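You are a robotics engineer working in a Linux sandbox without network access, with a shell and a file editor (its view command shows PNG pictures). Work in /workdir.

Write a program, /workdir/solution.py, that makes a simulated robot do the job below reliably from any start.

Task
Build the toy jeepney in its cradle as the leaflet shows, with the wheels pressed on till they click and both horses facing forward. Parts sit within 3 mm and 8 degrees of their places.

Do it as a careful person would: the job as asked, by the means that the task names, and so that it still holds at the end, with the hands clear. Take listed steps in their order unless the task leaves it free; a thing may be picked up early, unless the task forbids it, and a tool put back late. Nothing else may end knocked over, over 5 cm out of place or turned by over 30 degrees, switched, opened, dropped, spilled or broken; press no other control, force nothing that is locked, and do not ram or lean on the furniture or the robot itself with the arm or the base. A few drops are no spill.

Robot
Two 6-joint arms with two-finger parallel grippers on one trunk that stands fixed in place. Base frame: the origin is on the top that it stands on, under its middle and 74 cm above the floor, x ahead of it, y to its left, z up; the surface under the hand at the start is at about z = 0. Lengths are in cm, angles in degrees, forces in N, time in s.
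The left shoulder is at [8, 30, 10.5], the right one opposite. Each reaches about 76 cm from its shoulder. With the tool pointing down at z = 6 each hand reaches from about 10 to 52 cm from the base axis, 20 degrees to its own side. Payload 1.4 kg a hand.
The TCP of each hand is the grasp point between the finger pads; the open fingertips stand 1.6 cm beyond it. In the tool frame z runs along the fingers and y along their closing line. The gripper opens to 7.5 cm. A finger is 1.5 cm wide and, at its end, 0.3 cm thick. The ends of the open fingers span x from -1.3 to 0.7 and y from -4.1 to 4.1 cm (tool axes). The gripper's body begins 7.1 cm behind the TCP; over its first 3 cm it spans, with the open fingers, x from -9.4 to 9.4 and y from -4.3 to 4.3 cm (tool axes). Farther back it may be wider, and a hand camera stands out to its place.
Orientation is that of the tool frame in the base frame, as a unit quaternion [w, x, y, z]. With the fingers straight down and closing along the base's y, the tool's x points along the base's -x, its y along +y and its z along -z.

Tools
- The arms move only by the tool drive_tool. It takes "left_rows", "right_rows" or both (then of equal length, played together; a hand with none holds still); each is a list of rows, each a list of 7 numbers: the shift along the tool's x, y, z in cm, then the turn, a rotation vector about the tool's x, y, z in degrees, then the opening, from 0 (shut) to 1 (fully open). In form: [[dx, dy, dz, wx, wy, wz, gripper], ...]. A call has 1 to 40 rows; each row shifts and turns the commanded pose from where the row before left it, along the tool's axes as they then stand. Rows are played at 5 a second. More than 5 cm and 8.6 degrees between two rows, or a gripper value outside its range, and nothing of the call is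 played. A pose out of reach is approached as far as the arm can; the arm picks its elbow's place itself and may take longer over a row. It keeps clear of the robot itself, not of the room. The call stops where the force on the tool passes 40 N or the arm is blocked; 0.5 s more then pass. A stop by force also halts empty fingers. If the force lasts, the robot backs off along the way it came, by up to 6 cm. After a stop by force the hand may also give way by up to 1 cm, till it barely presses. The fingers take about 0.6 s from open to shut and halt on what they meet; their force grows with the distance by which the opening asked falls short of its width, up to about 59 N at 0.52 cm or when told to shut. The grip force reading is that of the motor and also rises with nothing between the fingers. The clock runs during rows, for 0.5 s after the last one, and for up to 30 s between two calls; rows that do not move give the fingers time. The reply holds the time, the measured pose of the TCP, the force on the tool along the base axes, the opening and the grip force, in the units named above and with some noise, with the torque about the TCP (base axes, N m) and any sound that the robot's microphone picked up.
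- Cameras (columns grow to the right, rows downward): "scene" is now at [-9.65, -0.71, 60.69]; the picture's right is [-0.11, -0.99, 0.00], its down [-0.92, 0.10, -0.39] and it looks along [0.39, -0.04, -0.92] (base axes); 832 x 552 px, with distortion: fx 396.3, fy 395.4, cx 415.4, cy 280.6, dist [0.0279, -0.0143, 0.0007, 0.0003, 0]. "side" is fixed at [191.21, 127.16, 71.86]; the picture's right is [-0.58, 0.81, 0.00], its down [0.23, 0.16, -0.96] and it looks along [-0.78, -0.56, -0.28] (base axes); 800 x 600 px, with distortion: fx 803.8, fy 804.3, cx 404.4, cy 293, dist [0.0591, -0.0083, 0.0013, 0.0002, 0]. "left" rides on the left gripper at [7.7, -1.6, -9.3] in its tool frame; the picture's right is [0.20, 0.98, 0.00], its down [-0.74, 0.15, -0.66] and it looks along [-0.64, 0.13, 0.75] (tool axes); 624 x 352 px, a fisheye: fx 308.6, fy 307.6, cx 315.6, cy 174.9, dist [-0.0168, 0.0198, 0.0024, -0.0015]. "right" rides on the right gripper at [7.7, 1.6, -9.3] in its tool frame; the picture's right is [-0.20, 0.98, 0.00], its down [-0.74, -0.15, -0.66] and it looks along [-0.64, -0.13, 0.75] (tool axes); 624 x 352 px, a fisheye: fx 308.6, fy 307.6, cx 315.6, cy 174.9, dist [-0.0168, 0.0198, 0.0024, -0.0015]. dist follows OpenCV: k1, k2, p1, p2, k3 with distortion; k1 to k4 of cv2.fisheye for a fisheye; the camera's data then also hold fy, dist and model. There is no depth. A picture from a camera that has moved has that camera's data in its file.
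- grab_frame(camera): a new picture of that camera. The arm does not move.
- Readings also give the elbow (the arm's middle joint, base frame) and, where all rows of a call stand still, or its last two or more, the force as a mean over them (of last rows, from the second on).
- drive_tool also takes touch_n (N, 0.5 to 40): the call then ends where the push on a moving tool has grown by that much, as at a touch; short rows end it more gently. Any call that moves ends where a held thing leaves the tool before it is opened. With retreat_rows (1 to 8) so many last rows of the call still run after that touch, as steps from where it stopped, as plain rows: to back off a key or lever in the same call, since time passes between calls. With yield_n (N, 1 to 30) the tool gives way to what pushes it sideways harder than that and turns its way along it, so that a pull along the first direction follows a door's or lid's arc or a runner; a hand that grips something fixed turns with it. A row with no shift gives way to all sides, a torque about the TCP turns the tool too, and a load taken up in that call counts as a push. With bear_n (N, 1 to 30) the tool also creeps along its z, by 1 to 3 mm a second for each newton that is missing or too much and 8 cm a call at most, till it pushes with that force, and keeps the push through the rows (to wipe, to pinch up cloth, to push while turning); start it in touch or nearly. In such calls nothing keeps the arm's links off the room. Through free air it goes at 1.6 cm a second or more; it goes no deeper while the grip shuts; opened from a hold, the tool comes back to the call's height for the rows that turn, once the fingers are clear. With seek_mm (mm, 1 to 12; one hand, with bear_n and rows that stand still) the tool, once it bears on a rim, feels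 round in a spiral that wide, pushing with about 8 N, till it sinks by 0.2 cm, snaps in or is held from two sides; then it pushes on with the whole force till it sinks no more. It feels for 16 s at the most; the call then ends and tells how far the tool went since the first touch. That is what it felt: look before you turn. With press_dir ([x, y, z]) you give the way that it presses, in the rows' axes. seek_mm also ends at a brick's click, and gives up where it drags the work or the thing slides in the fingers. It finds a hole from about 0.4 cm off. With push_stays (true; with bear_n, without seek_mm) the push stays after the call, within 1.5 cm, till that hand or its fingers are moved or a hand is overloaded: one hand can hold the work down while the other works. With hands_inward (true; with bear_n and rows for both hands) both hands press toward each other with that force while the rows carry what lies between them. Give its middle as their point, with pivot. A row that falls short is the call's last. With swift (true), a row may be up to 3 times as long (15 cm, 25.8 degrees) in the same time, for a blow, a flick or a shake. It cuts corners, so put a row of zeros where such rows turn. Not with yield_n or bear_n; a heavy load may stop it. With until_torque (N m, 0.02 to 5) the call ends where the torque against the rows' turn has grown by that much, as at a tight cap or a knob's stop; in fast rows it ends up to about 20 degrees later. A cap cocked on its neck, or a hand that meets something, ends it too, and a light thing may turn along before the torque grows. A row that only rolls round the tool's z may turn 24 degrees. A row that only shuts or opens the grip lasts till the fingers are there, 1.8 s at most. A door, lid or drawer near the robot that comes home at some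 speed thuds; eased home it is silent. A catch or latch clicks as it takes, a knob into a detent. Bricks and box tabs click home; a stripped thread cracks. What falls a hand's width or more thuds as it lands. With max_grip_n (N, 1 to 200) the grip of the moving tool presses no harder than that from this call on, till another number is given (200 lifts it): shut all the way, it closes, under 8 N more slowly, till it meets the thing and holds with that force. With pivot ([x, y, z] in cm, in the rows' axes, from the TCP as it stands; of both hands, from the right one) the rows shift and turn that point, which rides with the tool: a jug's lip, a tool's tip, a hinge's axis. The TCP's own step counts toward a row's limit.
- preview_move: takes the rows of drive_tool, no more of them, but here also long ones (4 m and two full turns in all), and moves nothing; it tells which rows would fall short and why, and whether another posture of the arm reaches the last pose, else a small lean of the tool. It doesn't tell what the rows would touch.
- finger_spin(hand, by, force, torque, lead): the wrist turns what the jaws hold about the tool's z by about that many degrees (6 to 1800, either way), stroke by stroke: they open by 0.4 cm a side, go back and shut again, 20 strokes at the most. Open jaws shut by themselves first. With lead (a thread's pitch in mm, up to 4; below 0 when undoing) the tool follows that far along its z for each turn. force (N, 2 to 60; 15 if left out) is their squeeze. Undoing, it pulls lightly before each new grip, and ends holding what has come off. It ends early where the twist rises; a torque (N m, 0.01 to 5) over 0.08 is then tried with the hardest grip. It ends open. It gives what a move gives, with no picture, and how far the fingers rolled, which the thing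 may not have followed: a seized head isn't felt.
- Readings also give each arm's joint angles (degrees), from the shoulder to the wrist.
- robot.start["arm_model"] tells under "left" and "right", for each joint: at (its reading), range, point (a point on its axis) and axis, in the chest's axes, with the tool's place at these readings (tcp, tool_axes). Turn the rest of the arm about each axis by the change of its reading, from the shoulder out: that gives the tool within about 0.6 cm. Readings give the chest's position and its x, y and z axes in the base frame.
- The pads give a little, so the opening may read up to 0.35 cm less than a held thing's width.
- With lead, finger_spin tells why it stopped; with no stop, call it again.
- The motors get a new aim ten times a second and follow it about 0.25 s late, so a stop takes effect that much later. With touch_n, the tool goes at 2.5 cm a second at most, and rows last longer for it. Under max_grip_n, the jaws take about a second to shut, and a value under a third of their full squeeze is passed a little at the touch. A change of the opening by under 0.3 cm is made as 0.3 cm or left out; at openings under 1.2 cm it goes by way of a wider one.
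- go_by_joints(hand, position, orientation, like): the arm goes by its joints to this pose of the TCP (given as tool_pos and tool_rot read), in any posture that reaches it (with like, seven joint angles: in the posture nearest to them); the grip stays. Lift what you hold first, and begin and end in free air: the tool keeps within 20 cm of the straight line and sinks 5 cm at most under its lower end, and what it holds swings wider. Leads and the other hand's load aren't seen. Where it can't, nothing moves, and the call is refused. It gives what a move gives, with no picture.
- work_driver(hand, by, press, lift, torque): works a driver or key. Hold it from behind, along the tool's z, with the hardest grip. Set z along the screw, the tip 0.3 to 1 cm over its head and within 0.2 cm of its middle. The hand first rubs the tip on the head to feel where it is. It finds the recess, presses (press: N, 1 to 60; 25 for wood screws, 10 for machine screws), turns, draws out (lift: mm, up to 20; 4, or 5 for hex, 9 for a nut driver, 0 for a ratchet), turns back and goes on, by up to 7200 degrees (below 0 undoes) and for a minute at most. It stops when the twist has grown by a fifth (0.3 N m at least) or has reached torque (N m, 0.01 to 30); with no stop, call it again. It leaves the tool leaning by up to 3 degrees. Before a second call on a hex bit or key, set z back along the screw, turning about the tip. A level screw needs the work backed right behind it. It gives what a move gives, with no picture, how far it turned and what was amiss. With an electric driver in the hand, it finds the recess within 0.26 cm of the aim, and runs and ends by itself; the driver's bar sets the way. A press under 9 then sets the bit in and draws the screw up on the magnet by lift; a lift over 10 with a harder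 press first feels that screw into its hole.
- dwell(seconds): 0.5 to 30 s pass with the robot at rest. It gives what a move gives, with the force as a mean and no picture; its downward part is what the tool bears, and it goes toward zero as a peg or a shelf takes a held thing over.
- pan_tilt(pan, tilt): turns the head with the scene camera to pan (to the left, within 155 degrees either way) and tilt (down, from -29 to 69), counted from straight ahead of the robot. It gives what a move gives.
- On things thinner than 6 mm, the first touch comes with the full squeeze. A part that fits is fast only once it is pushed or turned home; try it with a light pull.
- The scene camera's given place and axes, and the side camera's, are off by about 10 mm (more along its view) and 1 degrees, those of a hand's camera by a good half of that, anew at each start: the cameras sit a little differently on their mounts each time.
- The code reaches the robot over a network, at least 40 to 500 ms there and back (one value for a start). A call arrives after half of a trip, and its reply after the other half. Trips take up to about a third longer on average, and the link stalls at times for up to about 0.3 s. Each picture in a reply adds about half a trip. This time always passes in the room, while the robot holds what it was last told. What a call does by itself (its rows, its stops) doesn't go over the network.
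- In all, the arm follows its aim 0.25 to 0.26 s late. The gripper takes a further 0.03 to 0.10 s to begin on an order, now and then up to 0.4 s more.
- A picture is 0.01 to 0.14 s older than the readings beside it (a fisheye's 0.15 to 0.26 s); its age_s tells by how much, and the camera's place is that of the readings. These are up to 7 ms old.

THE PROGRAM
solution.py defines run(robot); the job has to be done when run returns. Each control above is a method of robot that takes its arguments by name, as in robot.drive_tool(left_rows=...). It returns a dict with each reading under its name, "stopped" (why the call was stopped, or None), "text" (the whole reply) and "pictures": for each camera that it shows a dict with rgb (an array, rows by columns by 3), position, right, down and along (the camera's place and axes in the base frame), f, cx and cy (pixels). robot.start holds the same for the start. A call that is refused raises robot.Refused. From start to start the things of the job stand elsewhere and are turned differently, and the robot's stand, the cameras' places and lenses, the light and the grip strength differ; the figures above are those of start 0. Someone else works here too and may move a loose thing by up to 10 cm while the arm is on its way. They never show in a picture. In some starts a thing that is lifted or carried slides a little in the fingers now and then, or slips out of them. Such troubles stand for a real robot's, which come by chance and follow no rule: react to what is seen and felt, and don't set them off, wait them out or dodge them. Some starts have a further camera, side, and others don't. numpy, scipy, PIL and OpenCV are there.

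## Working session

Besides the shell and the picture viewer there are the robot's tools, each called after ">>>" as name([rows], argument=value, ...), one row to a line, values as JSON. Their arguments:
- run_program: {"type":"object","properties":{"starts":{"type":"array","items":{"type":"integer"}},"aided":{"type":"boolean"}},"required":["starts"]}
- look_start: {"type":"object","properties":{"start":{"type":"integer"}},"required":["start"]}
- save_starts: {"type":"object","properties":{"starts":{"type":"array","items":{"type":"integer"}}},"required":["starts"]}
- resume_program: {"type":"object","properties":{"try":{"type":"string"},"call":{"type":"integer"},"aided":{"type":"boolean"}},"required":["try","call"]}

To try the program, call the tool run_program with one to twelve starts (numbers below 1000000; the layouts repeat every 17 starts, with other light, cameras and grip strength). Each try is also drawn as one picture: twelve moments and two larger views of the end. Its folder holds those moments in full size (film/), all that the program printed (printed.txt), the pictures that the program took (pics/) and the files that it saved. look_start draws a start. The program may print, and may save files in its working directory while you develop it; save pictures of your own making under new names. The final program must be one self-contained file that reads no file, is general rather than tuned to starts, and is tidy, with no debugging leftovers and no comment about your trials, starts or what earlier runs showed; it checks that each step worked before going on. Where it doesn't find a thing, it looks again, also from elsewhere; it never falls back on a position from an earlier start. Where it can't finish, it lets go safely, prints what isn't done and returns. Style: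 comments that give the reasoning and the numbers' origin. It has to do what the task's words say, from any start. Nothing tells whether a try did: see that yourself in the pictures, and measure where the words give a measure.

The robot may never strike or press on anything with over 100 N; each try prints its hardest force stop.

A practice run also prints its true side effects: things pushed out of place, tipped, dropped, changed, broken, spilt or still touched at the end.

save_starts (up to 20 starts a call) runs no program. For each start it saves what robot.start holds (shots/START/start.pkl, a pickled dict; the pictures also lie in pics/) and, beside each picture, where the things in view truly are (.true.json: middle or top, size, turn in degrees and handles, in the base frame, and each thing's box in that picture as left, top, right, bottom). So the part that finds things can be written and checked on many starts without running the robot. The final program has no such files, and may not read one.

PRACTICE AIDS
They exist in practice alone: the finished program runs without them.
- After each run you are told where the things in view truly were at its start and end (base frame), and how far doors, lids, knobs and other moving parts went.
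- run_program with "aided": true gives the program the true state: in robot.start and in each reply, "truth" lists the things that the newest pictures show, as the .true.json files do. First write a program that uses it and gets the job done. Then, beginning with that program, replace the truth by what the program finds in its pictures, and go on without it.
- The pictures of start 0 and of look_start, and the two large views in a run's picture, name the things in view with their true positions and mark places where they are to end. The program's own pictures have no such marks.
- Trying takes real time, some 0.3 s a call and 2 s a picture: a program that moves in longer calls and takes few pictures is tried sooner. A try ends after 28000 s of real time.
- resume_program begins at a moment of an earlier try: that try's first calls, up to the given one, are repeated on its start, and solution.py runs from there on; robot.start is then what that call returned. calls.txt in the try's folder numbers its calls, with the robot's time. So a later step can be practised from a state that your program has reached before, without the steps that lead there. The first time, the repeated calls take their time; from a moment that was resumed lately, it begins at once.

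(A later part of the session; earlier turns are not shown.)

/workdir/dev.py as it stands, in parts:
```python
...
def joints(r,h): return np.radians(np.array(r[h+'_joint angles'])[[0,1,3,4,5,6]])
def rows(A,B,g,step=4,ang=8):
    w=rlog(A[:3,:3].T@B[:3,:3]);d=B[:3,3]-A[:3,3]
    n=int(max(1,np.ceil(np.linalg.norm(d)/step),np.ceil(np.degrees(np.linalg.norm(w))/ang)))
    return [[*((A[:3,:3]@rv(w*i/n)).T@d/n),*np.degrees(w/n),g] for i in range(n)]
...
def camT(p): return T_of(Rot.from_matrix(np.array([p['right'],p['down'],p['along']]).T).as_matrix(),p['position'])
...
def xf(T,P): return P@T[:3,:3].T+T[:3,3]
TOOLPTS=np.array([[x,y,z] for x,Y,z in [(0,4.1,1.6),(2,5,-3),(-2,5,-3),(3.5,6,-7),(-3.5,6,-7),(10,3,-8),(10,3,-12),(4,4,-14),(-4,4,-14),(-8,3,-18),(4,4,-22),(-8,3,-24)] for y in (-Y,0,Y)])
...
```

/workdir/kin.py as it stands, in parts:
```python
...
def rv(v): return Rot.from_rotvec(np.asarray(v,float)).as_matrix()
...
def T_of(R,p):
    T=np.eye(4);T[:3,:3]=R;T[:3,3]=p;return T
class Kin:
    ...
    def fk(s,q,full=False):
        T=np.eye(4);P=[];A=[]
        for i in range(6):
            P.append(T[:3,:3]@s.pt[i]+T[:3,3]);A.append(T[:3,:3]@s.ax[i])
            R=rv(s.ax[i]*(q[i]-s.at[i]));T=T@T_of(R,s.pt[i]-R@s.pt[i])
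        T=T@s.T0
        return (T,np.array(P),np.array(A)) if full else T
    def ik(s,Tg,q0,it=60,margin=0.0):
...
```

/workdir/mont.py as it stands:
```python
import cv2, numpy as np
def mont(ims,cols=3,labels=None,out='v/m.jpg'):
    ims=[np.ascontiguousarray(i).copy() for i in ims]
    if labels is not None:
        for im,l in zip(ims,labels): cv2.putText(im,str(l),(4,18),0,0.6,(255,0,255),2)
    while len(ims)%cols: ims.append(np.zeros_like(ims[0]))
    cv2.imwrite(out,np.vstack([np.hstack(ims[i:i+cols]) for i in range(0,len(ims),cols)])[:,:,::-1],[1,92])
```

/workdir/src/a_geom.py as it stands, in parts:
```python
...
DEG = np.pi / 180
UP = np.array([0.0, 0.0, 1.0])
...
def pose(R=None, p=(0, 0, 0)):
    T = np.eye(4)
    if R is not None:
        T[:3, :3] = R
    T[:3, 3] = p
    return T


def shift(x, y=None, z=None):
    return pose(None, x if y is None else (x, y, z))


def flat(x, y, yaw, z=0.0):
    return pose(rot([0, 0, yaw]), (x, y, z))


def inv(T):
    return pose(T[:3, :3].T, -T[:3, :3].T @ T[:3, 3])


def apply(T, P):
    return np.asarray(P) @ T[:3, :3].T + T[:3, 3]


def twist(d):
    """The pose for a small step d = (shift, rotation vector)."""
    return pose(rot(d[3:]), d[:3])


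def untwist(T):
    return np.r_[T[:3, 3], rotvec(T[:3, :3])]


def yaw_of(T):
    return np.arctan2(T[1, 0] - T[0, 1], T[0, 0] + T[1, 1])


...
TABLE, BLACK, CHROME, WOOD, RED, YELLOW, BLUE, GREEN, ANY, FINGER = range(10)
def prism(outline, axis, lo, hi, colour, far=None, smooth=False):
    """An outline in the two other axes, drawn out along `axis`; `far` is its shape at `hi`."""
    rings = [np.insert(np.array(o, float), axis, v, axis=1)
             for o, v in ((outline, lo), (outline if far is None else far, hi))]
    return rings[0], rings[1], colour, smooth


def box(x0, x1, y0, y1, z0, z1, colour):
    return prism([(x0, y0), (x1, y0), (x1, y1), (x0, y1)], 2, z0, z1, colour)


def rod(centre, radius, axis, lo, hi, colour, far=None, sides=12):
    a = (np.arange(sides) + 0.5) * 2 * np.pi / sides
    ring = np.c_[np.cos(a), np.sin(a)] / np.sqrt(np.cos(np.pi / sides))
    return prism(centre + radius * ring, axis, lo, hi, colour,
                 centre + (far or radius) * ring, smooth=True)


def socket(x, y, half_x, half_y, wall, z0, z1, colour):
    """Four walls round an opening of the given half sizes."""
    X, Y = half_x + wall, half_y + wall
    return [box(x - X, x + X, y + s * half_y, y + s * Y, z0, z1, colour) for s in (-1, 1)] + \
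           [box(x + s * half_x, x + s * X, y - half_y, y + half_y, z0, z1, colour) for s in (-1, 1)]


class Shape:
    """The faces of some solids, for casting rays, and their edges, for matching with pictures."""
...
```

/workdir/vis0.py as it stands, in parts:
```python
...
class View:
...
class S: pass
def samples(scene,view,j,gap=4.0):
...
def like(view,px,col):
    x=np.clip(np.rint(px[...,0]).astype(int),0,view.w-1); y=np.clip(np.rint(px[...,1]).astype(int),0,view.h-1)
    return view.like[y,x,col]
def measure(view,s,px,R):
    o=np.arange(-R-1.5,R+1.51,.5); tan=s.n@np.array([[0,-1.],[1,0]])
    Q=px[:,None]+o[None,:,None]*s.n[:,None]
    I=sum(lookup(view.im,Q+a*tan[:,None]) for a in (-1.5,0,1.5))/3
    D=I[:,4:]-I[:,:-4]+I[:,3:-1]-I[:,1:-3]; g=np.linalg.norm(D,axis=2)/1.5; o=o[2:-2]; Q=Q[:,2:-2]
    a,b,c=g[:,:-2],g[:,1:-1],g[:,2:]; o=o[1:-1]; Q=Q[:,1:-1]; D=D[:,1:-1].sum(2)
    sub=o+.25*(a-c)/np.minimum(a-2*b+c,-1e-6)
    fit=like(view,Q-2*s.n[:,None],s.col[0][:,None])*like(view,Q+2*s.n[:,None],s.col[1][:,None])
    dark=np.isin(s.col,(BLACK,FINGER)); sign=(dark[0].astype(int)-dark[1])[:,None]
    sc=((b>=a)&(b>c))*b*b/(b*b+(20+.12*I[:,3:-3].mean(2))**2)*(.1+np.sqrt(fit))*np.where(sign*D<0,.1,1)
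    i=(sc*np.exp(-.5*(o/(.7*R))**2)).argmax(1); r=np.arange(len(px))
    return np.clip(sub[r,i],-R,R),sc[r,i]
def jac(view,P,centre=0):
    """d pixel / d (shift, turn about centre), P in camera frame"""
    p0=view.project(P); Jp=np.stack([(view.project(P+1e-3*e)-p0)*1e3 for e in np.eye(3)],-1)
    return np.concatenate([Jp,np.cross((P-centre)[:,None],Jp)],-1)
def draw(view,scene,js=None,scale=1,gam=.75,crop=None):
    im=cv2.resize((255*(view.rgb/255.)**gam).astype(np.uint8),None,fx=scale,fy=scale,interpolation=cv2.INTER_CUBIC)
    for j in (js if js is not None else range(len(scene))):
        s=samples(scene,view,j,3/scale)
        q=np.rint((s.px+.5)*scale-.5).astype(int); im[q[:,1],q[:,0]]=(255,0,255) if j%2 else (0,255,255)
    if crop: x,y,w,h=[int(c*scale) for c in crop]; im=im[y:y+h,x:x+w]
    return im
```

View /workdir/v/m.jpg

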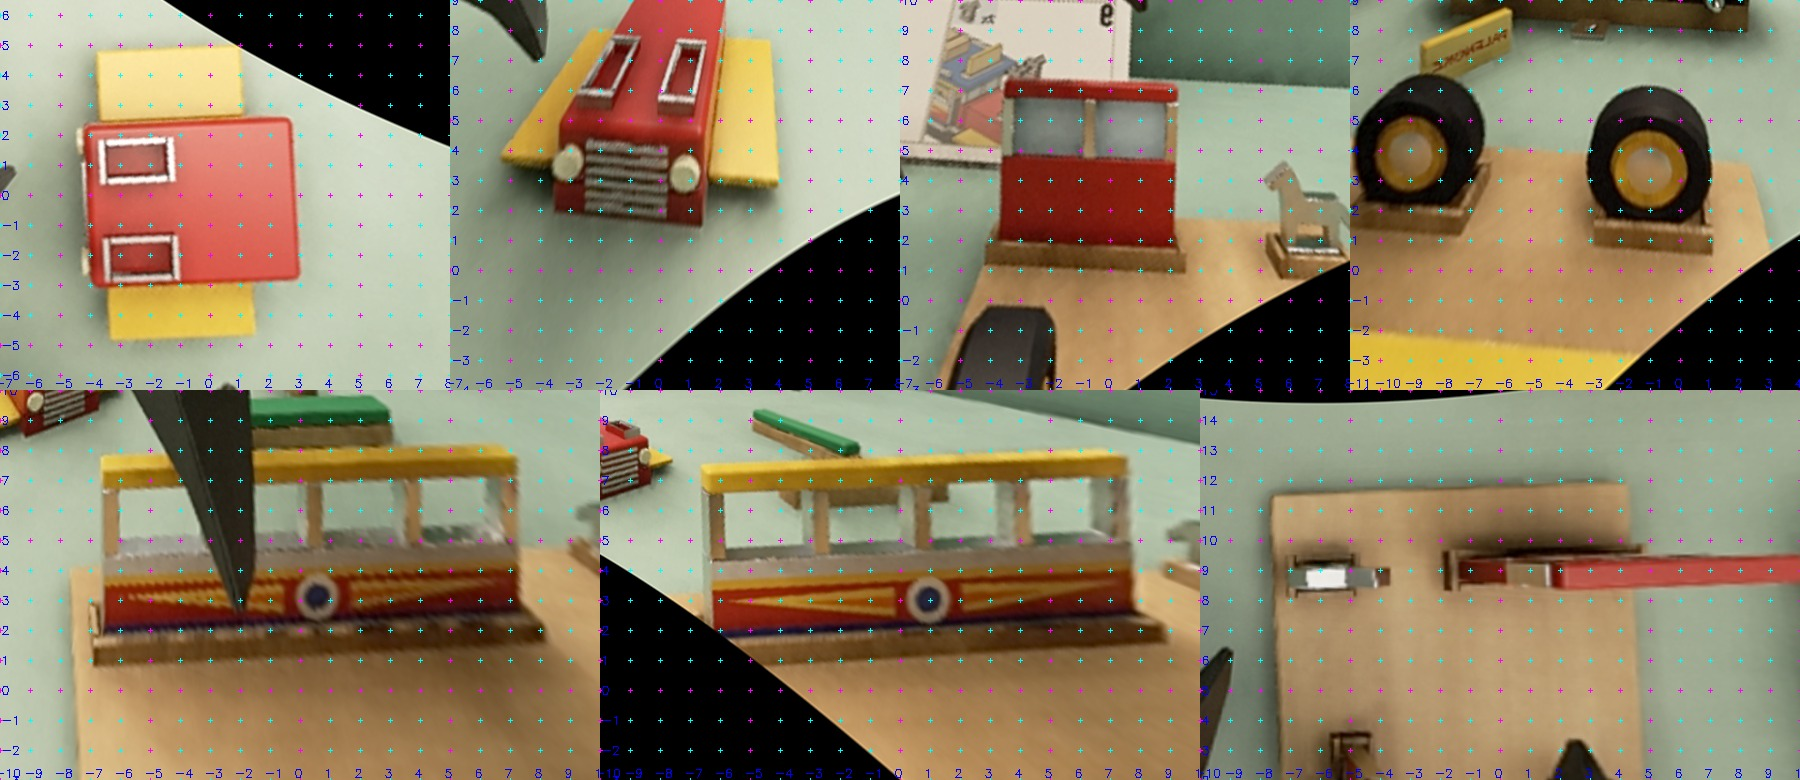

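```bash
cd /workdir; cat > pm.py <<'E'
from vis0 import *
PAR=dict(
chassis=dict(x0=-12.8,x1=12.7,w=4.3,z0=3.6,z1=4.6,bx0=-13.5,bx1=-12.9,bw=4.6,bz0=3.7,bz1=4.7,sx=13.5,sw=1.8,sz=3.8,
  cx=4.5,chx=7.9,cy=3.55,chy=.5,wall=.25,cz=5.4,wx=-4.4,whx=.5,why=3.3,pa=2.6,pb=9.6,py=2.0,pc=-10.7,pd=-6.7,pr=.32,pr2=.18,pz=5.25,pz2=5.6,
  af=-8.3,ar=7.7,az=2.8,r=.25,ay=5.5,ay2=5.8,r2=.15,cr=.55,cy0=4.3,cy1=4.45,kx0=-11,kx1=11,kw=3.2,kz=2.0),
board=dict(hx=12.5,hy=6.5,z=.8,z2=1.5,wall=.25,w1=-8.3,w2=.1,wy=4.0,whx=1.75,why=.85,px=-4,py=4,phx=7.6,phy=.5,hx0=9.5,hy0=4.9,hhx=.5,hhy=1.05,sx=9.5,sy=3.1,shx=.5,shy=3.2),
wheel=dict(r=2.2,h=.7,hub=1.25,cap=.7),
bench=dict(l=5,w=.8,z1=1.3,l2=5,w2=.8,z=2.2),
screen=dict(t=.35,w=3.05,z1=3.3,z2=5.6,z=6.2,p=.35,pm=.2),
panel=dict(l=7.5,t=.35,z1=2.7,z0=.9,z2=3.4,z3=5.5,z=6.2,p=.25,px=3.6),
bonnet=dict(x0=-3.3,x1=3.6,w=2.8,z=3.3,fx0=-3.0,fx1=2.2,fw=5.6,fz0=1.0,fz1=1.3,sx=-1.8,sy=1.55,shx=1.0,shy=.5,wall=.2,sz=4.0,lx=-3.6,ly=2.1,lz=2.1,lr=.5,gw=1.4,gx=-3.45,gz0=.5,gz1=2.8),
roof=dict(l=9,w=4.35,z0=.5,z1=1.1,kx0=-8.6,kx1=9,kw=4.35,kt=.25,x0=-2.8,x1=5.0,lw=2.0,lz=2.9,s1=-1.2,s2=3.3,sw=.1,rx0=-5.8,rx1=8.4,ry0=3.7,ry1=4.0,rz=1.6,sx=-7.2,shx=.5,shy=2.75,wall=.22,sz=1.8),
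sign=dict(t=.35,w=2.6,z=2.6),
horse=dict(t=.3,bl=.9,bt=.4,bx=.3,bz=.7,a=-.5,b=-.2,c=.75,d=1.1,z1=1.5,z2=2.4,n0=0.0,n1=-.75,n2=-1.1,n3=-.55,nz=3.5,m=-1.5,mz=3.1,mz0=2.85,tx=1.5,tz=1.6),
)
class D(dict):
    __getattr__=dict.__getitem__
def solids(name,p):
    p=D(p)
    if name=='chassis':
        s=[box(p.x0,p.x1,-p.w,p.w,p.z0,p.z1,BLACK),box(p.bx0,p.bx1,-p.bw,p.bw,p.bz0,p.bz1,CHROME),box(p.x1,p.sx,-p.sw,p.sw,p.sz-.2,p.sz,CHROME),
           box(p.kx0,p.kx1,-p.kw,p.kw,0,p.kz,WOOD),box(p.kx0,p.kx1,-p.kw,p.kw,p.kz,p.z0,ANY)]
        s+=socket(p.wx,0,p.whx,p.why,p.wall,p.z1,p.cz,CHROME)
        for g in(-1,1):
            s+=socket(p.cx,g*p.cy,p.chx,p.chy,p.wall,p.z1,p.cz,CHROME)
            for x in(p.af,p.ar):
                c=np.array([x,p.az])
                s+=[rod(c,p.cr,1,g*p.cy0,g*p.cy1,CHROME),rod(c,p.r,1,g*p.cy1,g*p.ay,CHROME),rod(c,p.r,1,g*p.ay,g*p.ay2,CHROME,p.r2),box(x-.7,x+.7,g*p.kw,g*p.cy0,2.0,p.z0,BLACK)]
        for c in [(p.pa,p.py),(p.pa,-p.py),(p.pb,p.py),(p.pb,-p.py),(p.pc,0),(p.pd,0)]:
            c=np.array(c); s+=[rod(c,p.pr,2,p.z1,p.pz,WOOD),rod(c,p.pr,2,p.pz,p.pz2,WOOD,p.pr2)]
        return s
    if name.startswith('board'):
        g=1 if name=='boardL' else -1
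        s=[box(-p.hx,p.hx,-p.hy,p.hy,0,p.z,WOOD)]
        for a in [(p.w1,-g*p.wy,p.whx,p.why),(p.w2,-g*p.wy,p.whx,p.why),(p.px,g*p.py,p.phx,p.phy),(p.hx0,g*p.hy0,p.hhx,p.hhy),(p.sx,-g*p.sy,p.shx,p.shy)]: s+=socket(*a,p.wall,p.z,p.z2,WOOD)
        return s
    if name=='wheel':
        c=np.zeros(2); return [rod(c,p.r,1,-p.h,p.h,BLACK,sides=24),rod(c,p.hub,1,p.h,p.h+.02,YELLOW,sides=16),rod(c,p.cap,1,p.h,p.h+.04,CHROME)]
    if name=='bench': return [box(-p.l,p.l,-p.w,p.w,0,p.z1,WOOD),box(-p.l2,p.l2,-p.w2,p.w2,p.z1,p.z,GREEN)]
    if name=='screen':
        return [box(-p.t,p.t,-p.w,p.w,0,p.z1,RED),box(-p.t,p.t,-p.w,p.w,p.z2,p.z,RED),box(-p.t,p.t,-p.pm,p.pm,p.z1,p.z2,CHROME),box(-.1,.1,-p.w+p.p,p.w-p.p,p.z1,p.z2,ANY)]+[box(-p.t,p.t,g*p.w,g*(p.w-p.p),p.z1,p.z2,CHROME) for g in(-1,1)]
    if name=='panel':
        return [box(-p.l,p.l,-p.t,p.t,0,p.z0,ANY),box(-p.l,p.l,-p.t,p.t,p.z0,p.z1,RED),box(-p.l,p.l,-p.t,p.t,p.z1,p.z2,CHROME),box(-p.l,p.l,-p.t,p.t,p.z3,p.z,YELLOW)]+[box(x-p.p,x+p.p,-p.t,p.t,p.z2,p.z3,CHROME) for x in(-p.l+p.p,-p.px,0,p.px,p.l-p.p)]
    if name=='bonnet':
        s=[box(p.x0,p.x1,-p.w,p.w,0,p.z,RED),box(p.gx,p.x0,-p.gw,p.gw,p.gz0,p.gz1,ANY)]
        for g in(-1,1): s+=[box(p.fx0,p.fx1,g*p.w,g*p.fw,p.fz0,p.fz1,YELLOW),rod(np.array([g*p.ly,p.lz]),p.lr,0,p.lx,p.x0,CHROME)]+socket(p.sx,g*p.sy,p.shx,p.shy,p.wall,p.z,p.sz,CHROME)
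        return s
    if name=='roof':
        s=[box(-p.l,p.l,-p.w,p.w,p.z0,p.z1,BLUE),box(p.x0,p.x1,-p.lw,p.lw,p.z1,p.lz,WOOD)]+socket(p.sx,0,p.shx,p.shy,p.wall,p.z1,p.sz,CHROME)
        for g in(-1,1): s+=[box(p.kx0,p.kx1,g*p.kw,g*(p.kw-p.kt),0,p.z0,YELLOW),box(p.rx0,p.rx1,g*p.ry0,g*p.ry1,p.z1,p.rz,CHROME)]
        return s+[box(x-p.sw,x+p.sw,-p.lw-.02,p.lw+.02,p.z1,p.lz+.02,BLACK) for x in(p.s1,p.s2)]
    if name=='sign': return [box(-p.t,p.t,-p.w,p.w,0,p.z,YELLOW)]
    if name=='horse':
        return [box(p.bx-p.bl,p.bx+p.bl,-p.bt,p.bt,0,p.bz,CHROME),box(p.a,p.b,-p.t,p.t,p.bz,p.z1,CHROME),box(p.c,p.d,-p.t,p.t,p.bz,p.z1,CHROME),box(p.a,p.d,-p.t,p.t,p.z1,p.z2,CHROME),
          prism([(p.n1,p.z2),(p.n0,p.z2),(p.n3,p.nz),(p.n2,p.nz)],1,-p.t,p.t,CHROME)]
import pickle,os
def load():
    if os.path.exists('/workdir/par.pkl'):
        for k,v in pickle.load(open('/workdir/par.pkl','rb')).items(): PAR[k].update({a:b for a,b in v.items() if a in PAR[k]})
def key(n): return 'board' if n.startswith('board') else n
def shape(n): return Shape(solids(n,PAR[key(n)]))
E
cat > cal1.py <<'E'
from pm import *
from mont import mont
import sys
load()
L=pickle.load(open('runs/004_start10/log.pkl','rb'))
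V=[View(g['pictures']['left']) for r,g in L]
mx=np.max([cv2.GaussianBlur(v.rgb,(0,0),1).max(2) for v in V],0); fm=cv2.dilate((mx<125).astype(np.uint8),np.ones((9,9)))>0
OBJ=[('chassis',31.1,35,0,0),('boardL',34,53.3,-3,0),('boardR',34,14.2,-1,0),('panel',30.2,57.5,-3,.8),('panel',29.9,10.3,-1,.8),('screen',43.3,49.7,-3,.8),('bonnet',21.1,73.2,113,0),('roof',21.6,-5.1,132,0),
 ('bench',37.7,67.3,-3,0),('bench',40.1,75.7,96,0),('sign',37.4,26.5,-147,0),('wheel',25.5,49.7,-3,3),('wheel',33.9,49.3,-3,3),('wheel',25.8,18.4,178.5,3),('wheel',34.3,18.2,178.5,3),('horse',43.7,57.4,87,.8),('horse',43.4,9.2,-91,.8)]
T0=[flat(x,y,a*DEG,z) for n,x,y,a,z in OBJ]; names=[o[0] for o in OBJ]
TO=[t.copy() for t in T0]; TC=[v.T.copy() for v in V]
if os.path.exists('cal1.pkl'): TO,TC=pickle.load(open('cal1.pkl','rb'))
SH={n:shape(n) for n in set(names)}
def scene(i): return [(SH[n],inv(TC[i])@T) for n,T in zip(names,TO)]
def smp(i,j,gap=4):
    s=samples(scene(i),V[i],j,gap); q=s.px.astype(int); m=~fm[q[:,1],q[:,0]]
    for k in('e','t','P','px','n','crease'): setattr(s,k,getattr(s,k)[m])
    s.col=s.col[:,m]; s.who=s.who[:,m]; return s
def near(i): return [j for j in range(len(OBJ)) if np.linalg.norm(TO[j][:3,3]-TC[i][:3,3])<38]
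def allsmp(i,gap):
    ss=[smp(i,j,gap) for j in near(i)]; sc=scene(i); s=S()
    s.P=np.vstack([apply(sc[j][1],x.P) for j,x in zip(near(i),ss)]); s.px=np.vstack([x.px for x in ss]); s.n=np.vstack([x.n for x in ss]); s.col=np.hstack([x.col for x in ss]); s.crease=np.hstack([x.crease for x in ss]); return s
def align(i):
    v=V[i]; rng=np.random.default_rng(0); c=np.array([0,0,15.]); keep=v.like
    for blur,off,sg in((5,6,1),(2,3,.3)):
        s=allsmp(i,8); m=s.col[0]!=s.col[1]; J=jac(v,s.P[m],c); v.like=cv2.GaussianBlur(keep,(0,0),blur)
        mu=np.zeros(6); C=np.diag((sg*np.array([.7,.7,.6,.025,.025,.03]))**2)
        for it in range(8):
            X=rng.multivariate_normal(mu,C,300); px=s.px[m]+np.einsum('nak,xk->xna',J,X)
            f=(like(v,px-off*s.n[m],s.col[0][m])*like(v,px+off*s.n[m],s.col[1][m])).mean(1)
            b=X[np.argsort(-f)[:30]]; mu=b.mean(0); C=.7*np.cov(b.T)+.3*C
        TC[i]=TC[i]@inv(shift(c)@twist(mu)@shift(-c))
    v.like=keep
    for R in(8,6,4,3):
        s=allsmp(i,5); r,w=measure(v,s,s.px,R); J=np.einsum('na,nak->nk',s.n,jac(v,s.P,c)); d=np.zeros(6)
        for it in range(5):
            W=w/(1+((r-J@d)/(R/3))**2)**2; d=np.linalg.solve((J.T*W)@J+np.diag([1,1,1,1e3,1e3,1e3])*30,J.T@(W*r))
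        TC[i]=TC[i]@inv(shift(c)@twist(d)@shift(-c))
def bundle(R):
    idx={}; n=0
    for k in PAR:
        for a in PAR[k]: idx[k,a]=n; n+=1
    oo=n; n+=3*len(OBJ); oc=n; n+=6*len(V); rows=[]
    dS={}
    for nm in SH:
        dS[nm]=[]
        for a in PAR[key(nm)]:
            p=dict(PAR[key(nm)]); p[a]+=.01; s=Shape(solids(nm,p)); dS[nm].append(((s.a-SH[nm].a)*100,(s.b-SH[nm].b)*100))
    for i,v in enumerate(V):
        sc=scene(i)
        for j in near(i):
            s=smp(i,j)
            if len(s.px)<5: continue
            T=sc[j][1]; r,w=measure(v,s,s.px,R); w=w*np.where(s.crease,.3,1)
            Jc=np.einsum('na,nak->nk',s.n,jac(v,apply(T,s.P))); Jo=Jc[:,:3]@T[:3,:3]
            Jp=np.array([(Jo*(da[s.e]*(1-s.t[:,None])+db[s.e]*s.t[:,None])).sum(1) for da,db in dS[names[j]]]).T
            J=np.c_[Jp,Jo[:,:2],np.cross(s.P,Jo)[:,2],Jc]
            rows.append((np.r_[[idx[key(names[j]),a] for a in PAR[key(names[j])]],oo+3*j+np.arange(3),oc+6*i+np.arange(6)],J,r,w,names[j]))
    d=np.zeros(n)
    for it in range(5):
        H=np.zeros((n,n)); b=np.zeros(n)
        for ix,J,r,w,_ in rows:
            W=w/(1+((r-J@d[ix])/(R/3))**2)**2; H[np.ix_(ix,ix)]+=(J.T*W)@J; b[ix]+=J.T@(W*r)
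        lam=np.r_[np.full(oo,300.),np.tile([2e4,2e4,1e5],len(OBJ)),np.tile([30,30,30,1e4,1e4,1e4],len(V))]
        for j in range(len(OBJ)):
            e=inv(TO[j])@T0[j]; b[oo+3*j:oo+3*j+3]+=lam[oo:oo+3]*[e[0,3],e[1,3],yaw_of(e)]
        lam[oo+2]=1e9
        for k in FIX: lam[idx[k]]=1e9
        d=np.linalg.solve(H+np.diag(lam),b)
    for (k,a),ix in idx.items(): PAR[k][a]+=d[ix]
    for j in range(len(OBJ)): TO[j]=TO[j]@flat(*d[oo+3*j:oo+3*j+3])
    for i in range(len(V)): TC[i]=TC[i]@inv(twist(d[oc+6*i:oc+6*i+6]))
    for nm in SH: SH[nm]=shape(nm)
    e=np.concatenate([r-J@d[ix] for ix,J,r,w,_ in rows]); w=np.concatenate([x[3] for x in rows]); print(R,len(e),np.median(np.abs(e[w>.3])).round(3),(w*(np.abs(e)<1)).mean().round(3),flush=True)
FIX=[('board','z')]
def save(): pickle.dump((TO,TC),open('cal1.pkl','wb')); pickle.dump(PAR,open('par.pkl','wb'))
def show():
    for k,v in PAR.items(): print(k,' '.join(f'{a}={b:.2f}' for a,b in v.items()))
if __name__=='__main__':
    for i in range(len(V)): align(i)
    for R in (8,8,6,6): bundle(R)
    for i in range(len(V)): align(i)
    for R in (6,5,4,4,3,3): bundle(R)
    save(); show()
    I=[39,29,34,4,44,14]; mont([draw(V[i],scene(i),None,2,crop=(100,0,430,220)) for i in I],2,I)
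E
time python3 cal1.py
```

```text
8 71485 0.462 0.371
8 71635 0.45 0.385
6 71844 0.379 0.4
6 71796 0.36 0.404
6 71900 0.348 0.406
5 71839 0.32 0.411
4 71543 0.289 0.413
4 71173 0.288 0.413
3 70996 0.256 0.415
3 70936 0.252 0.415
chassis x0=-12.51 x1=12.34 w=4.20 z0=3.69 z1=4.77 bx0=-13.32 bx1=-12.77 bw=4.41 bz0=3.43 bz1=4.46 sx=13.41 sw=1.71 sz=3.95 cx=4.19 chx=7.63 cy=3.54 chy=0.47 wall=0.22 cz=5.52 wx=-4.41 whx=0.48 why=3.18 pa=2.20 pb=9.20 py=1.95 pc=-10.60 pd=-6.81 pr=0.29 pr2=0.18 pz=5.39 pz2=5.62 af=-8.89 ar=7.12 az=3.00 r=0.20 ay=5.37 ay2=5.32 r2=0.03 cr=0.60 cy0=4.30 cy1=4.32 kx0=-11.55 kx1=11.37 kw=2.60 kz=1.93
board hx=12.42 hy=6.43 z=0.80 z2=1.51 wall=0.22 w1=-8.49 w2=0.00 wy=4.02 whx=1.76 why=0.84 px=-3.99 py=4.01 phx=7.66 phy=0.47 hx0=9.60 hy0=4.79 hhx=0.46 hhy=1.04 sx=9.50 sy=3.03 shx=0.49 shy=3.19
wheel r=2.16 h=0.58 hub=1.35 cap=0.80
bench l=4.96 w=0.78 z1=1.24 l2=4.91 w2=0.73 z=2.10
screen t=0.31 w=3.03 z1=3.61 z2=5.65 z=6.15 p=0.37 pm=0.19
panel l=7.46 t=0.32 z1=2.23 z0=0.58 z2=3.18 z3=5.47 z=6.17 p=0.25 px=3.60
bonnet x0=-3.48 x1=3.56 w=2.67 z=3.32 fx0=-2.88 fx1=2.75 fw=5.63 fz0=0.92 fz1=0.94 sx=-1.75 sy=1.59 shx=1.13 shy=0.63 wall=-0.00 sz=4.10 lx=-3.75 ly=2.15 lz=2.21 lr=0.47 gw=1.50 gx=-3.64 gz0=0.55 gz1=2.90
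roof l=8.92 w=4.28 z0=0.55 z1=1.18 kx0=-8.59 kx1=9.01 kw=4.28 kt=0.25 x0=-2.60 x1=5.26 lw=1.93 lz=2.89 s1=-0.90 s2=3.53 sw=0.15 rx0=-5.65 rx1=8.28 ry0=3.84 ry1=4.14 rz=1.64 sx=-7.24 shx=0.58 shy=2.96 wall=-0.00 sz=1.76
sign t=0.33 w=2.56 z=2.59
horse t=0.27 bl=0.94 bt=0.37 bx=0.22 bz=0.73 a=-0.88 b=-0.44 c=0.66 d=1.00 z1=1.62 z2=2.53 n0=-0.17 n1=-1.40 n2=-1.14 n3=-0.71 nz=3.56 m=-1.50 mz=3.10 mz0=2.85 tx=1.50 tz=1.60
real	2m7.134s
user	2m5.025s
sys	0m1.420s
```

View /workdir/v/m.jpg

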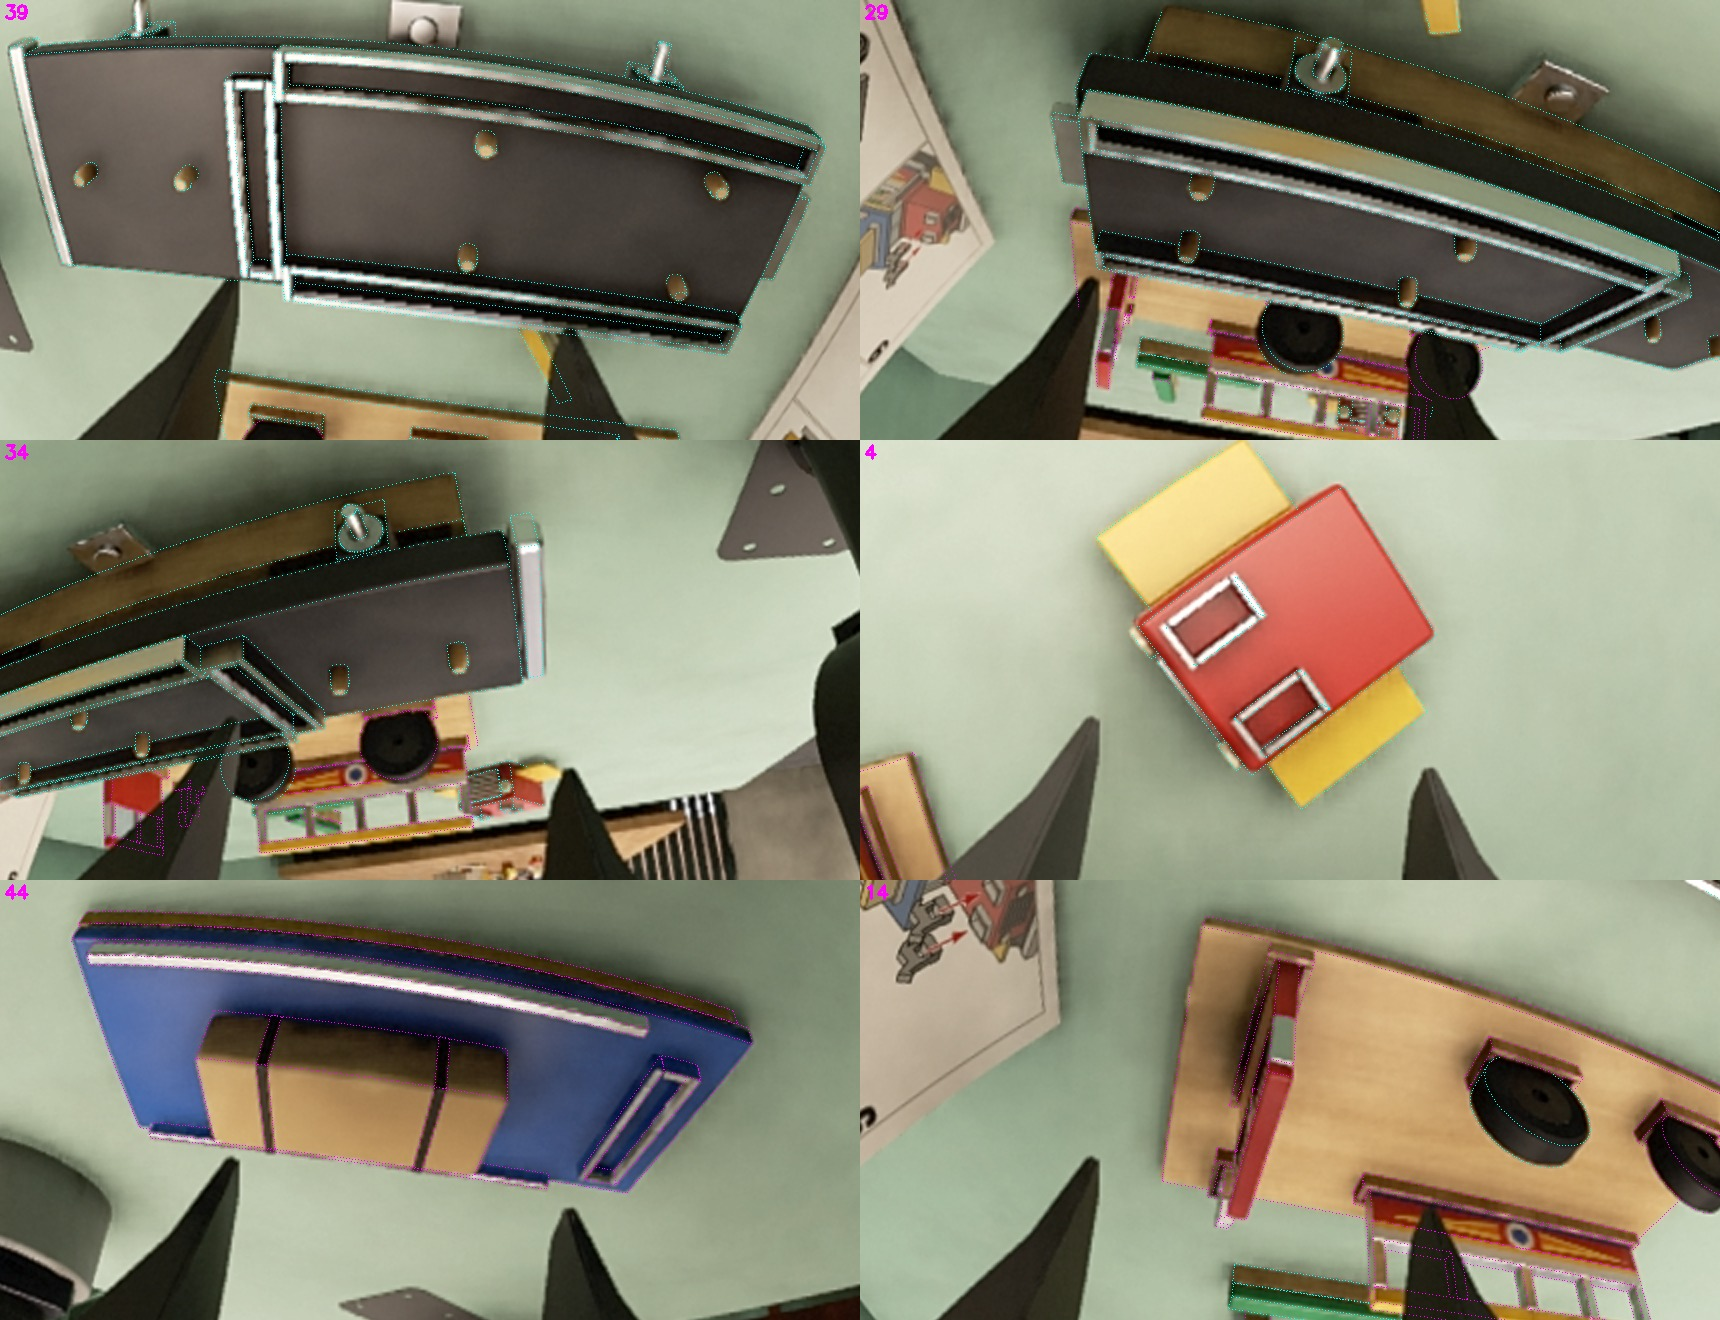

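```bash
cd /workdir; python3 - <<'E'
import re
s=open('vis0.py').read()
s=s.replace("""    fit=like(view,Q-2*s.n[:,None],s.col[0][:,None])*like(view,Q+2*s.n[:,None],s.col[1][:,None])
""","""    (aa,ab),(ba,bb)=[[like(view,Q+e*s.n[:,None],s.col[k][:,None]) for e in(-1.7,1.7)] for k in(0,1)]
    fit=aa*bb*np.where(aa-ab+bb-ba<-.1,.05,1)
""").replace("(.1+np.sqrt(fit))","(.1+np.sqrt(fit))*np.where(aa-ab+bb-ba<-.1,.3,1)")
open('vis0.py','w').write(s)
E
cat > cal2.py <<'E'
from cal1 import *
import cal1
PAR['chassis'].update(ay=5.4,ay2=5.6,r2=.14,r=.22,cy0=4.2,cy1=4.32)
PAR['bonnet'].update(shx=1.02,shy=.52,wall=.22,fz0=.7,fz1=.95); PAR['roof'].update(shx=.47,shy=2.8,wall=.22)
PAR['horse'].update(n1=-.9,n2=-1.3,n3=-.7)
FIX+=[('chassis','r2'),('chassis','cy0')]
for nm in SH: SH[nm]=shape(nm)
for R in (4,3,3,2,2,2,2): bundle(R)
save(); show()
for o,T in zip(OBJ,TO): print(o,T[:2,3].round(2),round(yaw_of(T)/DEG,1))
E
python3 cal2.py; cat > kerr.py <<'E'
from vis0 import *
import pickle, kin, dev
from scipy.optimize import least_squares
np.set_printoptions(precision=2,suppress=True,linewidth=150)
L=pickle.load(open('runs/004_start10/log.pkl','rb')); TO,TC=pickle.load(open('cal1.pkl','rb'))
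d=pickle.load(open('shots/10/start.pkl','rb')); k=kin.Kin(d['arm_model']['left'])
Tr=[dev.pose(r,'left') for r,g in L]; Cr=[dev.camT(g['pictures']['left']) for r,g in L]; Q=[dev.joints(r,'left') for r,g in L]
M=inv(Tr[0])@Cr[0]; print('mount spread',np.std([untwist(inv(M)@inv(a)@b) for a,b in zip(Tr,Cr)],0)*[1,1,1,57,57,57])
print('fk-read',np.std([untwist(inv(k.fk(q))@a) for a,q in zip(Tr,Q)],0)*[1,1,1,57,57,57])
sc=np.array([1,1,1,1/DEG,1/DEG,1/DEG])
E0=np.array([untwist(inv(c@inv(M))@t@inv(M)) for c,t in zip(Cr,TC)])*sc
print('raw (tool frame) mean',E0.mean(0),'sd',E0.std(0))
def feats(i):
    T,P,A=k.fk(Q[i],True); R=T[:3,:3]
    J=np.vstack([R.T@np.cross(A,T[:3,3]-P).T,R.T@A.T])
    com=[(P[1]+P[2])/2,(P[2]+P[3])/2,P[4],apply(T,[1,0,-9])]; m=[1.3,1.0,.7,.8]; first=[1,2,3,5]
    tau=np.array([sum(mm*A[j]@np.cross(c-P[j],-UP) for c,mm,f in zip(com,m,first) if f>=j) for j in range(6)])*.098
    dq=np.sign(Q[i]-Q[i-1]) if i else np.zeros(6)
    G=np.vstack([np.zeros((3,3)),np.eye(3)])
    return dict(mount=np.eye(6),zero=J,sag=J*tau,play=J*np.tanh(tau/.05),dirn=J*dq,ecc=np.c_[J*np.sin(Q[i]),J*np.cos(Q[i])],base=np.block([[R.T,np.cross(np.eye(3),T[:3,3]).dot(R).T],[np.zeros((3,3)),R.T]]))
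F=[feats(i) for i in range(len(L))]
for use in [['mount'],['mount','zero'],['mount','zero','sag'],['mount','zero','sag','base'],['mount','zero','sag','play'],['mount','zero','sag','dirn'],['mount','zero','sag','ecc'],['mount','zero','sag','play','dirn','ecc','base']]:
    w=np.array([1,1,1,.3,.3,.3]); A=np.vstack([np.hstack([f[u] for u in use])*sc[:,None]*w[:,None] for f in F]); y=(E0*w).ravel(); W=np.ones(len(y))
    for _ in range(5):
        x=np.linalg.solve((A.T*W)@A+np.eye(A.shape[1])*.02,A.T@(W*y)); r=(y-A@x); W=1/(1+(r/.2)**2)
    r=r.reshape(-1,6)/w; print(use,np.median(np.abs(r),0)*1.48); o=0
    if len(use)in(3,4,7):
      for u in use: n=F[0][u].shape[1]; print('    ',u,x[o:o+n]*(sc if u in('mount','base') else 1/DEG)); o+=n
E
python3 kerr.py
```

```text
4 70180 0.281 0.4
3 70361 0.255 0.404
3 70235 0.253 0.405
2 70254 0.228 0.405
2 70388 0.224 0.405
2 70421 0.222 0.405
2 70437 0.221 0.406
chassis x0=-12.50 x1=12.33 w=4.21 z0=3.70 z1=4.77 bx0=-13.31 bx1=-12.76 bw=4.40 bz0=3.41 bz1=4.46 sx=13.41 sw=1.70 sz=3.95 cx=4.19 chx=7.63 cy=3.54 chy=0.47 wall=0.22 cz=5.52 wx=-4.41 whx=0.48 why=3.17 pa=2.20 pb=9.19 py=1.95 pc=-10.60 pd=-6.80 pr=0.29 pr2=0.18 pz=5.39 pz2=5.62 af=-8.90 ar=7.11 az=2.99 r=0.20 ay=5.38 ay2=5.40 r2=0.14 cr=0.59 cy0=4.20 cy1=4.33 kx0=-11.55 kx1=11.37 kw=2.60 kz=1.94
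board hx=12.42 hy=6.43 z=0.80 z2=1.52 wall=0.22 w1=-8.50 w2=-0.00 wy=4.02 whx=1.76 why=0.84 px=-4.00 py=4.00 phx=7.66 phy=0.49 hx0=9.59 hy0=4.79 hhx=0.46 hhy=1.04 sx=9.51 sy=3.03 shx=0.50 shy=3.20
wheel r=2.17 h=0.55 hub=1.33 cap=0.79
bench l=4.97 w=0.78 z1=1.23 l2=4.91 w2=0.73 z=2.10
screen t=0.32 w=3.03 z1=3.61 z2=5.65 z=6.15 p=0.36 pm=0.18
panel l=7.46 t=0.32 z1=2.23 z0=0.59 z2=3.18 z3=5.47 z=6.17 p=0.25 px=3.60
bonnet x0=-3.47 x1=3.57 w=2.71 z=3.31 fx0=-2.86 fx1=2.71 fw=5.59 fz0=0.78 fz1=1.02 sx=-1.79 sy=1.60 shx=1.03 shy=0.53 wall=0.18 sz=4.02 lx=-3.75 ly=2.16 lz=2.20 lr=0.47 gw=1.49 gx=-3.63 gz0=0.53 gz1=2.90
roof l=8.94 w=4.28 z0=0.54 z1=1.16 kx0=-8.59 kx1=9.02 kw=4.29 kt=0.25 x0=-2.61 x1=5.26 lw=1.93 lz=2.90 s1=-0.90 s2=3.53 sw=0.15 rx0=-5.65 rx1=8.29 ry0=3.84 ry1=4.15 rz=1.63 sx=-7.25 shx=0.59 shy=2.97 wall=0.00 sz=1.76
sign t=0.33 w=2.54 z=2.59
horse t=0.28 bl=0.93 bt=0.37 bx=0.21 bz=0.72 a=-0.90 b=-0.44 c=0.66 d=1.00 z1=1.63 z2=2.53 n0=-0.16 n1=-0.99 n2=-1.26 n3=-0.71 nz=3.53 m=-1.50 mz=3.10 mz0=2.85 tx=1.50 tz=1.60
('chassis', 31.1, 35, 0, 0) [31.1  35.01] 0.0
('boardL', 34, 53.3, -3, 0) [33.98 53.29] -3.3
('boardR', 34, 14.2, -1, 0) [34.   14.18] -1.4
('panel', 30.2, 57.5, -3, 0.8) [30.21 57.5 ] -3.3
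('panel', 29.9, 10.3, -1, 0.8) [29.89 10.3 ] -1.4
('screen', 43.3, 49.7, -3, 0.8) [43.29 49.71] -3.2
('bonnet', 21.1, 73.2, 113, 0) [21.11 73.2 ] 113.1
('roof', 21.6, -5.1, 132, 0) [21.6 -5.1] 131.7
('bench', 37.7, 67.3, -3, 0) [37.7  67.29] -2.8
('bench', 40.1, 75.7, 96, 0) [40.1 75.7] 95.8
('sign', 37.4, 26.5, -147, 0) [37.4  26.51] -147.0
('wheel', 25.5, 49.7, -3, 3) [25.49 49.71] -3.1
('wheel', 33.9, 49.3, -3, 3) [33.92 49.29] -3.1
('wheel', 25.8, 18.4, 178.5, 3) [25.8 18.4] 178.5
('wheel', 34.3, 18.2, 178.5, 3) [34.3 18.2] 178.5
('horse', 43.7, 57.4, 87, 0.8) [43.7 57.4] 87.0
('horse', 43.4, 9.2, -91, 0.8) [43.4  9.2] -91.0
mount spread [0.04 0.03 0.03 0.07 0.06 0.05]
fk-read [0.02 0.02 0.02 0.06 0.06 0.05]
raw (tool frame) mean [ 0.98  0.73 -0.13 -0.45  0.21  2.65] sd [0.21 0.24 0.1  0.44 0.46 0.19]
['mount'] [0.24 0.3  0.09 0.45 0.63 0.16]
['mount', 'zero'] [0.15 0.21 0.1  0.36 0.26 0.19]
['mount', 'zero', 'sag'] [0.16 0.18 0.08 0.17 0.3  0.17]
     mount [ 0.95  0.06 -0.18 -0.54  0.28 -6.38]
     zero [ 0.01 -0.69 -0.79 -0.23 -0.46 -9.04]
     sag [0.   0.07 0.21 0.39 0.46 0.03]
['mount', 'zero', 'sag', 'base'] [0.06 0.06 0.04 0.14 0.14 0.15]
     mount [ 0.96  0.06 -0.25 -0.47  0.28 -5.84]
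     zero [-0.93 -0.37 -0.16  0.5  -0.3  -8.82]
     sag [ 0.    0.05 -0.01  0.52  0.68 -0.03]
     base [-0.04 -0.18 -0.51 -0.01 -0.59 -0.64]
['mount', 'zero', 'sag', 'play'] [0.15 0.17 0.08 0.24 0.32 0.15]
     mount [ 0.97  0.06 -0.19 -0.54  0.34 -6.31]
     zero [ 0.01 -0.33 -0.45 -0.31 -0.47 -8.98]
     sag [ 0.    0.07  0.24  0.11  0.52 -0.87]
     play [ 0.   -0.33 -0.45  0.21  0.03  0.13]
['mount', 'zero', 'sag', 'dirn'] [0.15 0.2  0.08 0.19 0.29 0.15]
     mount [ 0.92  0.06 -0.17 -0.52  0.24 -6.35]
     zero [ 0.05 -0.71 -0.76 -0.27 -0.45 -9.  ]
     sag [ 0.    0.07  0.21  0.54  0.27 -0.06]
     dirn [-0.07 -0.01 -0.01  0.1  -0.07  0.01]
['mount', 'zero', 'sag', 'ecc'] [0.12 0.13 0.08 0.19 0.31 0.19]
     mount [ 0.94  0.06 -0.21 -0.54  0.25 -6.12]
     zero [-0.38 -0.13 -0.81 -1.44  0.23 -8.79]
     sag [ 0.   -0.11  0.37  0.37  0.36 -0.16]
     ecc [-0.24  1.13 -0.67  0.96 -0.73  0.02  0.42  0.47  0.47  0.65  0.12  0.06]
['mount', 'zero', 'sag', 'play', 'dirn', 'ecc', 'base'] [0.05 0.03 0.03 0.09 0.14 0.12]
     mount [ 0.95  0.06 -0.19 -0.47  0.23 -5.85]
     zero [-0.97 -0.45  0.11 -0.9   0.13 -8.84]
     sag [ 0.    0.08  0.02  0.38  0.49 -0.63]
     play [ 0.   -0.45  0.11  0.05  0.02  0.07]
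     dirn [-0.06 -0.01 -0.01 -0.01 -0.01 -0.  ]
     ecc [ 0.03 -0.19 -0.12  0.85 -0.45 -0.    0.06  0.49  0.05  0.72  0.19 -0.01]
     base [-0.04 -0.19 -0.27 -0.01 -0.62 -0.64]
```

```bash
cd /workdir
cat > gen2.py <<'E'
from dev import *
d=pickle.load(open('shots/10/start.pkl','rb'))
kl=Kin(d['arm_model']['left']); kr=Kin(d['arm_model']['right']); TC=inv(pose(d,'right'))@camT(d['pictures']['right'])
rng=np.random.default_rng(0); out=[]
# left tool held level-ish over the free part of the table; right camera looks along +-x, +-y of that tool
def body(k,q):
    T,P,A=k.fk(q,True); return np.vstack([xf(T,TOOLPTS)]+[P[i]+(P[i+1]-P[i])*np.linspace(0,1,6)[:,None] for i in (1,2,3)])
for u,X,dist in [([0,1,0],[0,0,-3],17),([1,0,0],[0,0,-3],19),([-1,0,0],[0,0,-3],17),([0,-1,0],[0,0,-3],17),([0,1,0],[1,0,-12],28),([0,-1,0],[1,0,-12],28),([-1,0,0],[0,0,-12],28),([0,0,1],[2,0,-7],27)]:
    best=None
    for i in range(2500):
        ql=np.radians([rng.uniform(35,60),rng.uniform(-10,35),rng.uniform(55,100),rng.uniform(0,80),rng.uniform(50,130),rng.uniform(-110,110)])
        Tl=kl.fk(ql); bl=body(kl,ql)
        if xf(Tl,TOOLPTS)[:,2].min()<12 or bl[:,0].max()>47 or np.linalg.norm(bl[:,:2],axis=1).min()<16: continue
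        uu=Tl[:3,:3]@u; v=np.array([0,-0.3,1]); v/=np.linalg.norm(v)
        R=rv(uu*rng.uniform(0,2*np.pi))@Rot.align_vectors([-uu],[v])[0].as_matrix()
        T=T_of(R,xf(Tl,np.array(X))+dist*uu)@inv(TC)
        if xf(T,TOOLPTS)[:,2].min()<6: continue
        qr,ok=kr.ik(T,kr.at,20,0.06)
        if not ok: continue
        br=body(kr,qr); gap=np.linalg.norm(br[:,None]-bl[None],axis=2).min()
        if gap<5 or np.linalg.norm(br[:,:2],axis=1).min()<14 or br[:,0].max()>50: continue
        c=np.abs(qr-kr.at).sum()
        if best is None or c<best[0]: best=(c,ql,qr)
    print(u,best and (np.degrees(best[1]).round(),np.degrees(best[2]).round()))
    if best: out.append(best[1:])
pickle.dump(out,open('path2.pkl','wb'))
E
python3 gen2.py
cat > solution.py <<'E'
import sys; sys.path.insert(0,'/workdir')
from dev import *
def run(robot):
    r=robot.start; K={h:Kin(r['arm_model'][h]) for h in('left','right')}; C={h:pose(r,h) for h in K}; Q={h:K[h].at for h in K}; log=[]
    def go(h,v,g=1):
        q=Q[h]; n=int(np.abs(v-q).max()/0.3)+2; R=[]
        for t in np.linspace(0,1,n+1)[1:]:
            B=K[h].fk(q+(v-q)*t); R+=rows(C[h],B,g); C[h]=B
        Q[h]=v; R+=[[0,0,0,0,0,0,g]]
        for i in range(0,len(R),40): r=robot.drive_tool(**{h+'_rows':R[i:i+40]})
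        if r['stopped']: print(r['stopped'])
        return r
    go('left',np.radians([-78,0,80,50,90,0])); go('left',np.radians([20,-10,80,50,90,0]))
    park=np.radians([-10,-30,100,50,90,0])
    for ql,qr in pickle.load(open('/workdir/path2.pkl','rb')):
        go('right',park); go('left',ql); r=go('right',qr); log.append((r,robot.grab_frame(camera='right'),robot.grab_frame(camera='scene')))
    own=[]
    go('left',np.radians([20,-10,80,50,90,0])); go('right',K['right'].at)
    for g in (1,.6,.3,.1,0):
        r=robot.drive_tool(right_rows=[[0,0,0,0,0,0,g]]*3); own.append((r,robot.grab_frame(camera='right'))); print(r['right_width'],r['right_grip_force'])
    pickle.dump((log,own),open('log.pkl','wb'))
    # small steps
    for d in [.05,.05,.05,.05,.1,.1,-.05,-.05,-.1,-.1,-.1,-.2,.2,.2]:
        a=np.array(r['right_tool_pos']); r=robot.drive_tool(right_rows=[[0,d,0,0,0,0,1]]); print(d,(np.array(r['right_tool_pos'])-a).round(2),end='; ')
E
```

```text
[0, 1, 0] None
[1, 0, 0] None
[-1, 0, 0] None
[0, -1, 0] None
[0, 1, 0] None
[0, -1, 0] (array([43., 14., 60., 71., 98., 20.]), array([17., -4., 63., 80., 29., -5.]))
[-1, 0, 0] (array([ 55.,   1.,  89.,  12.,  96., -83.]), array([ 48., -12.,  47.,  83.,  85.,  12.]))
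[0, 0, 1] (array([ 52.,   0.,  68.,  44.,  53., -25.]), array([ -6., -39., 103.,  60.,   7., -72.]))
```

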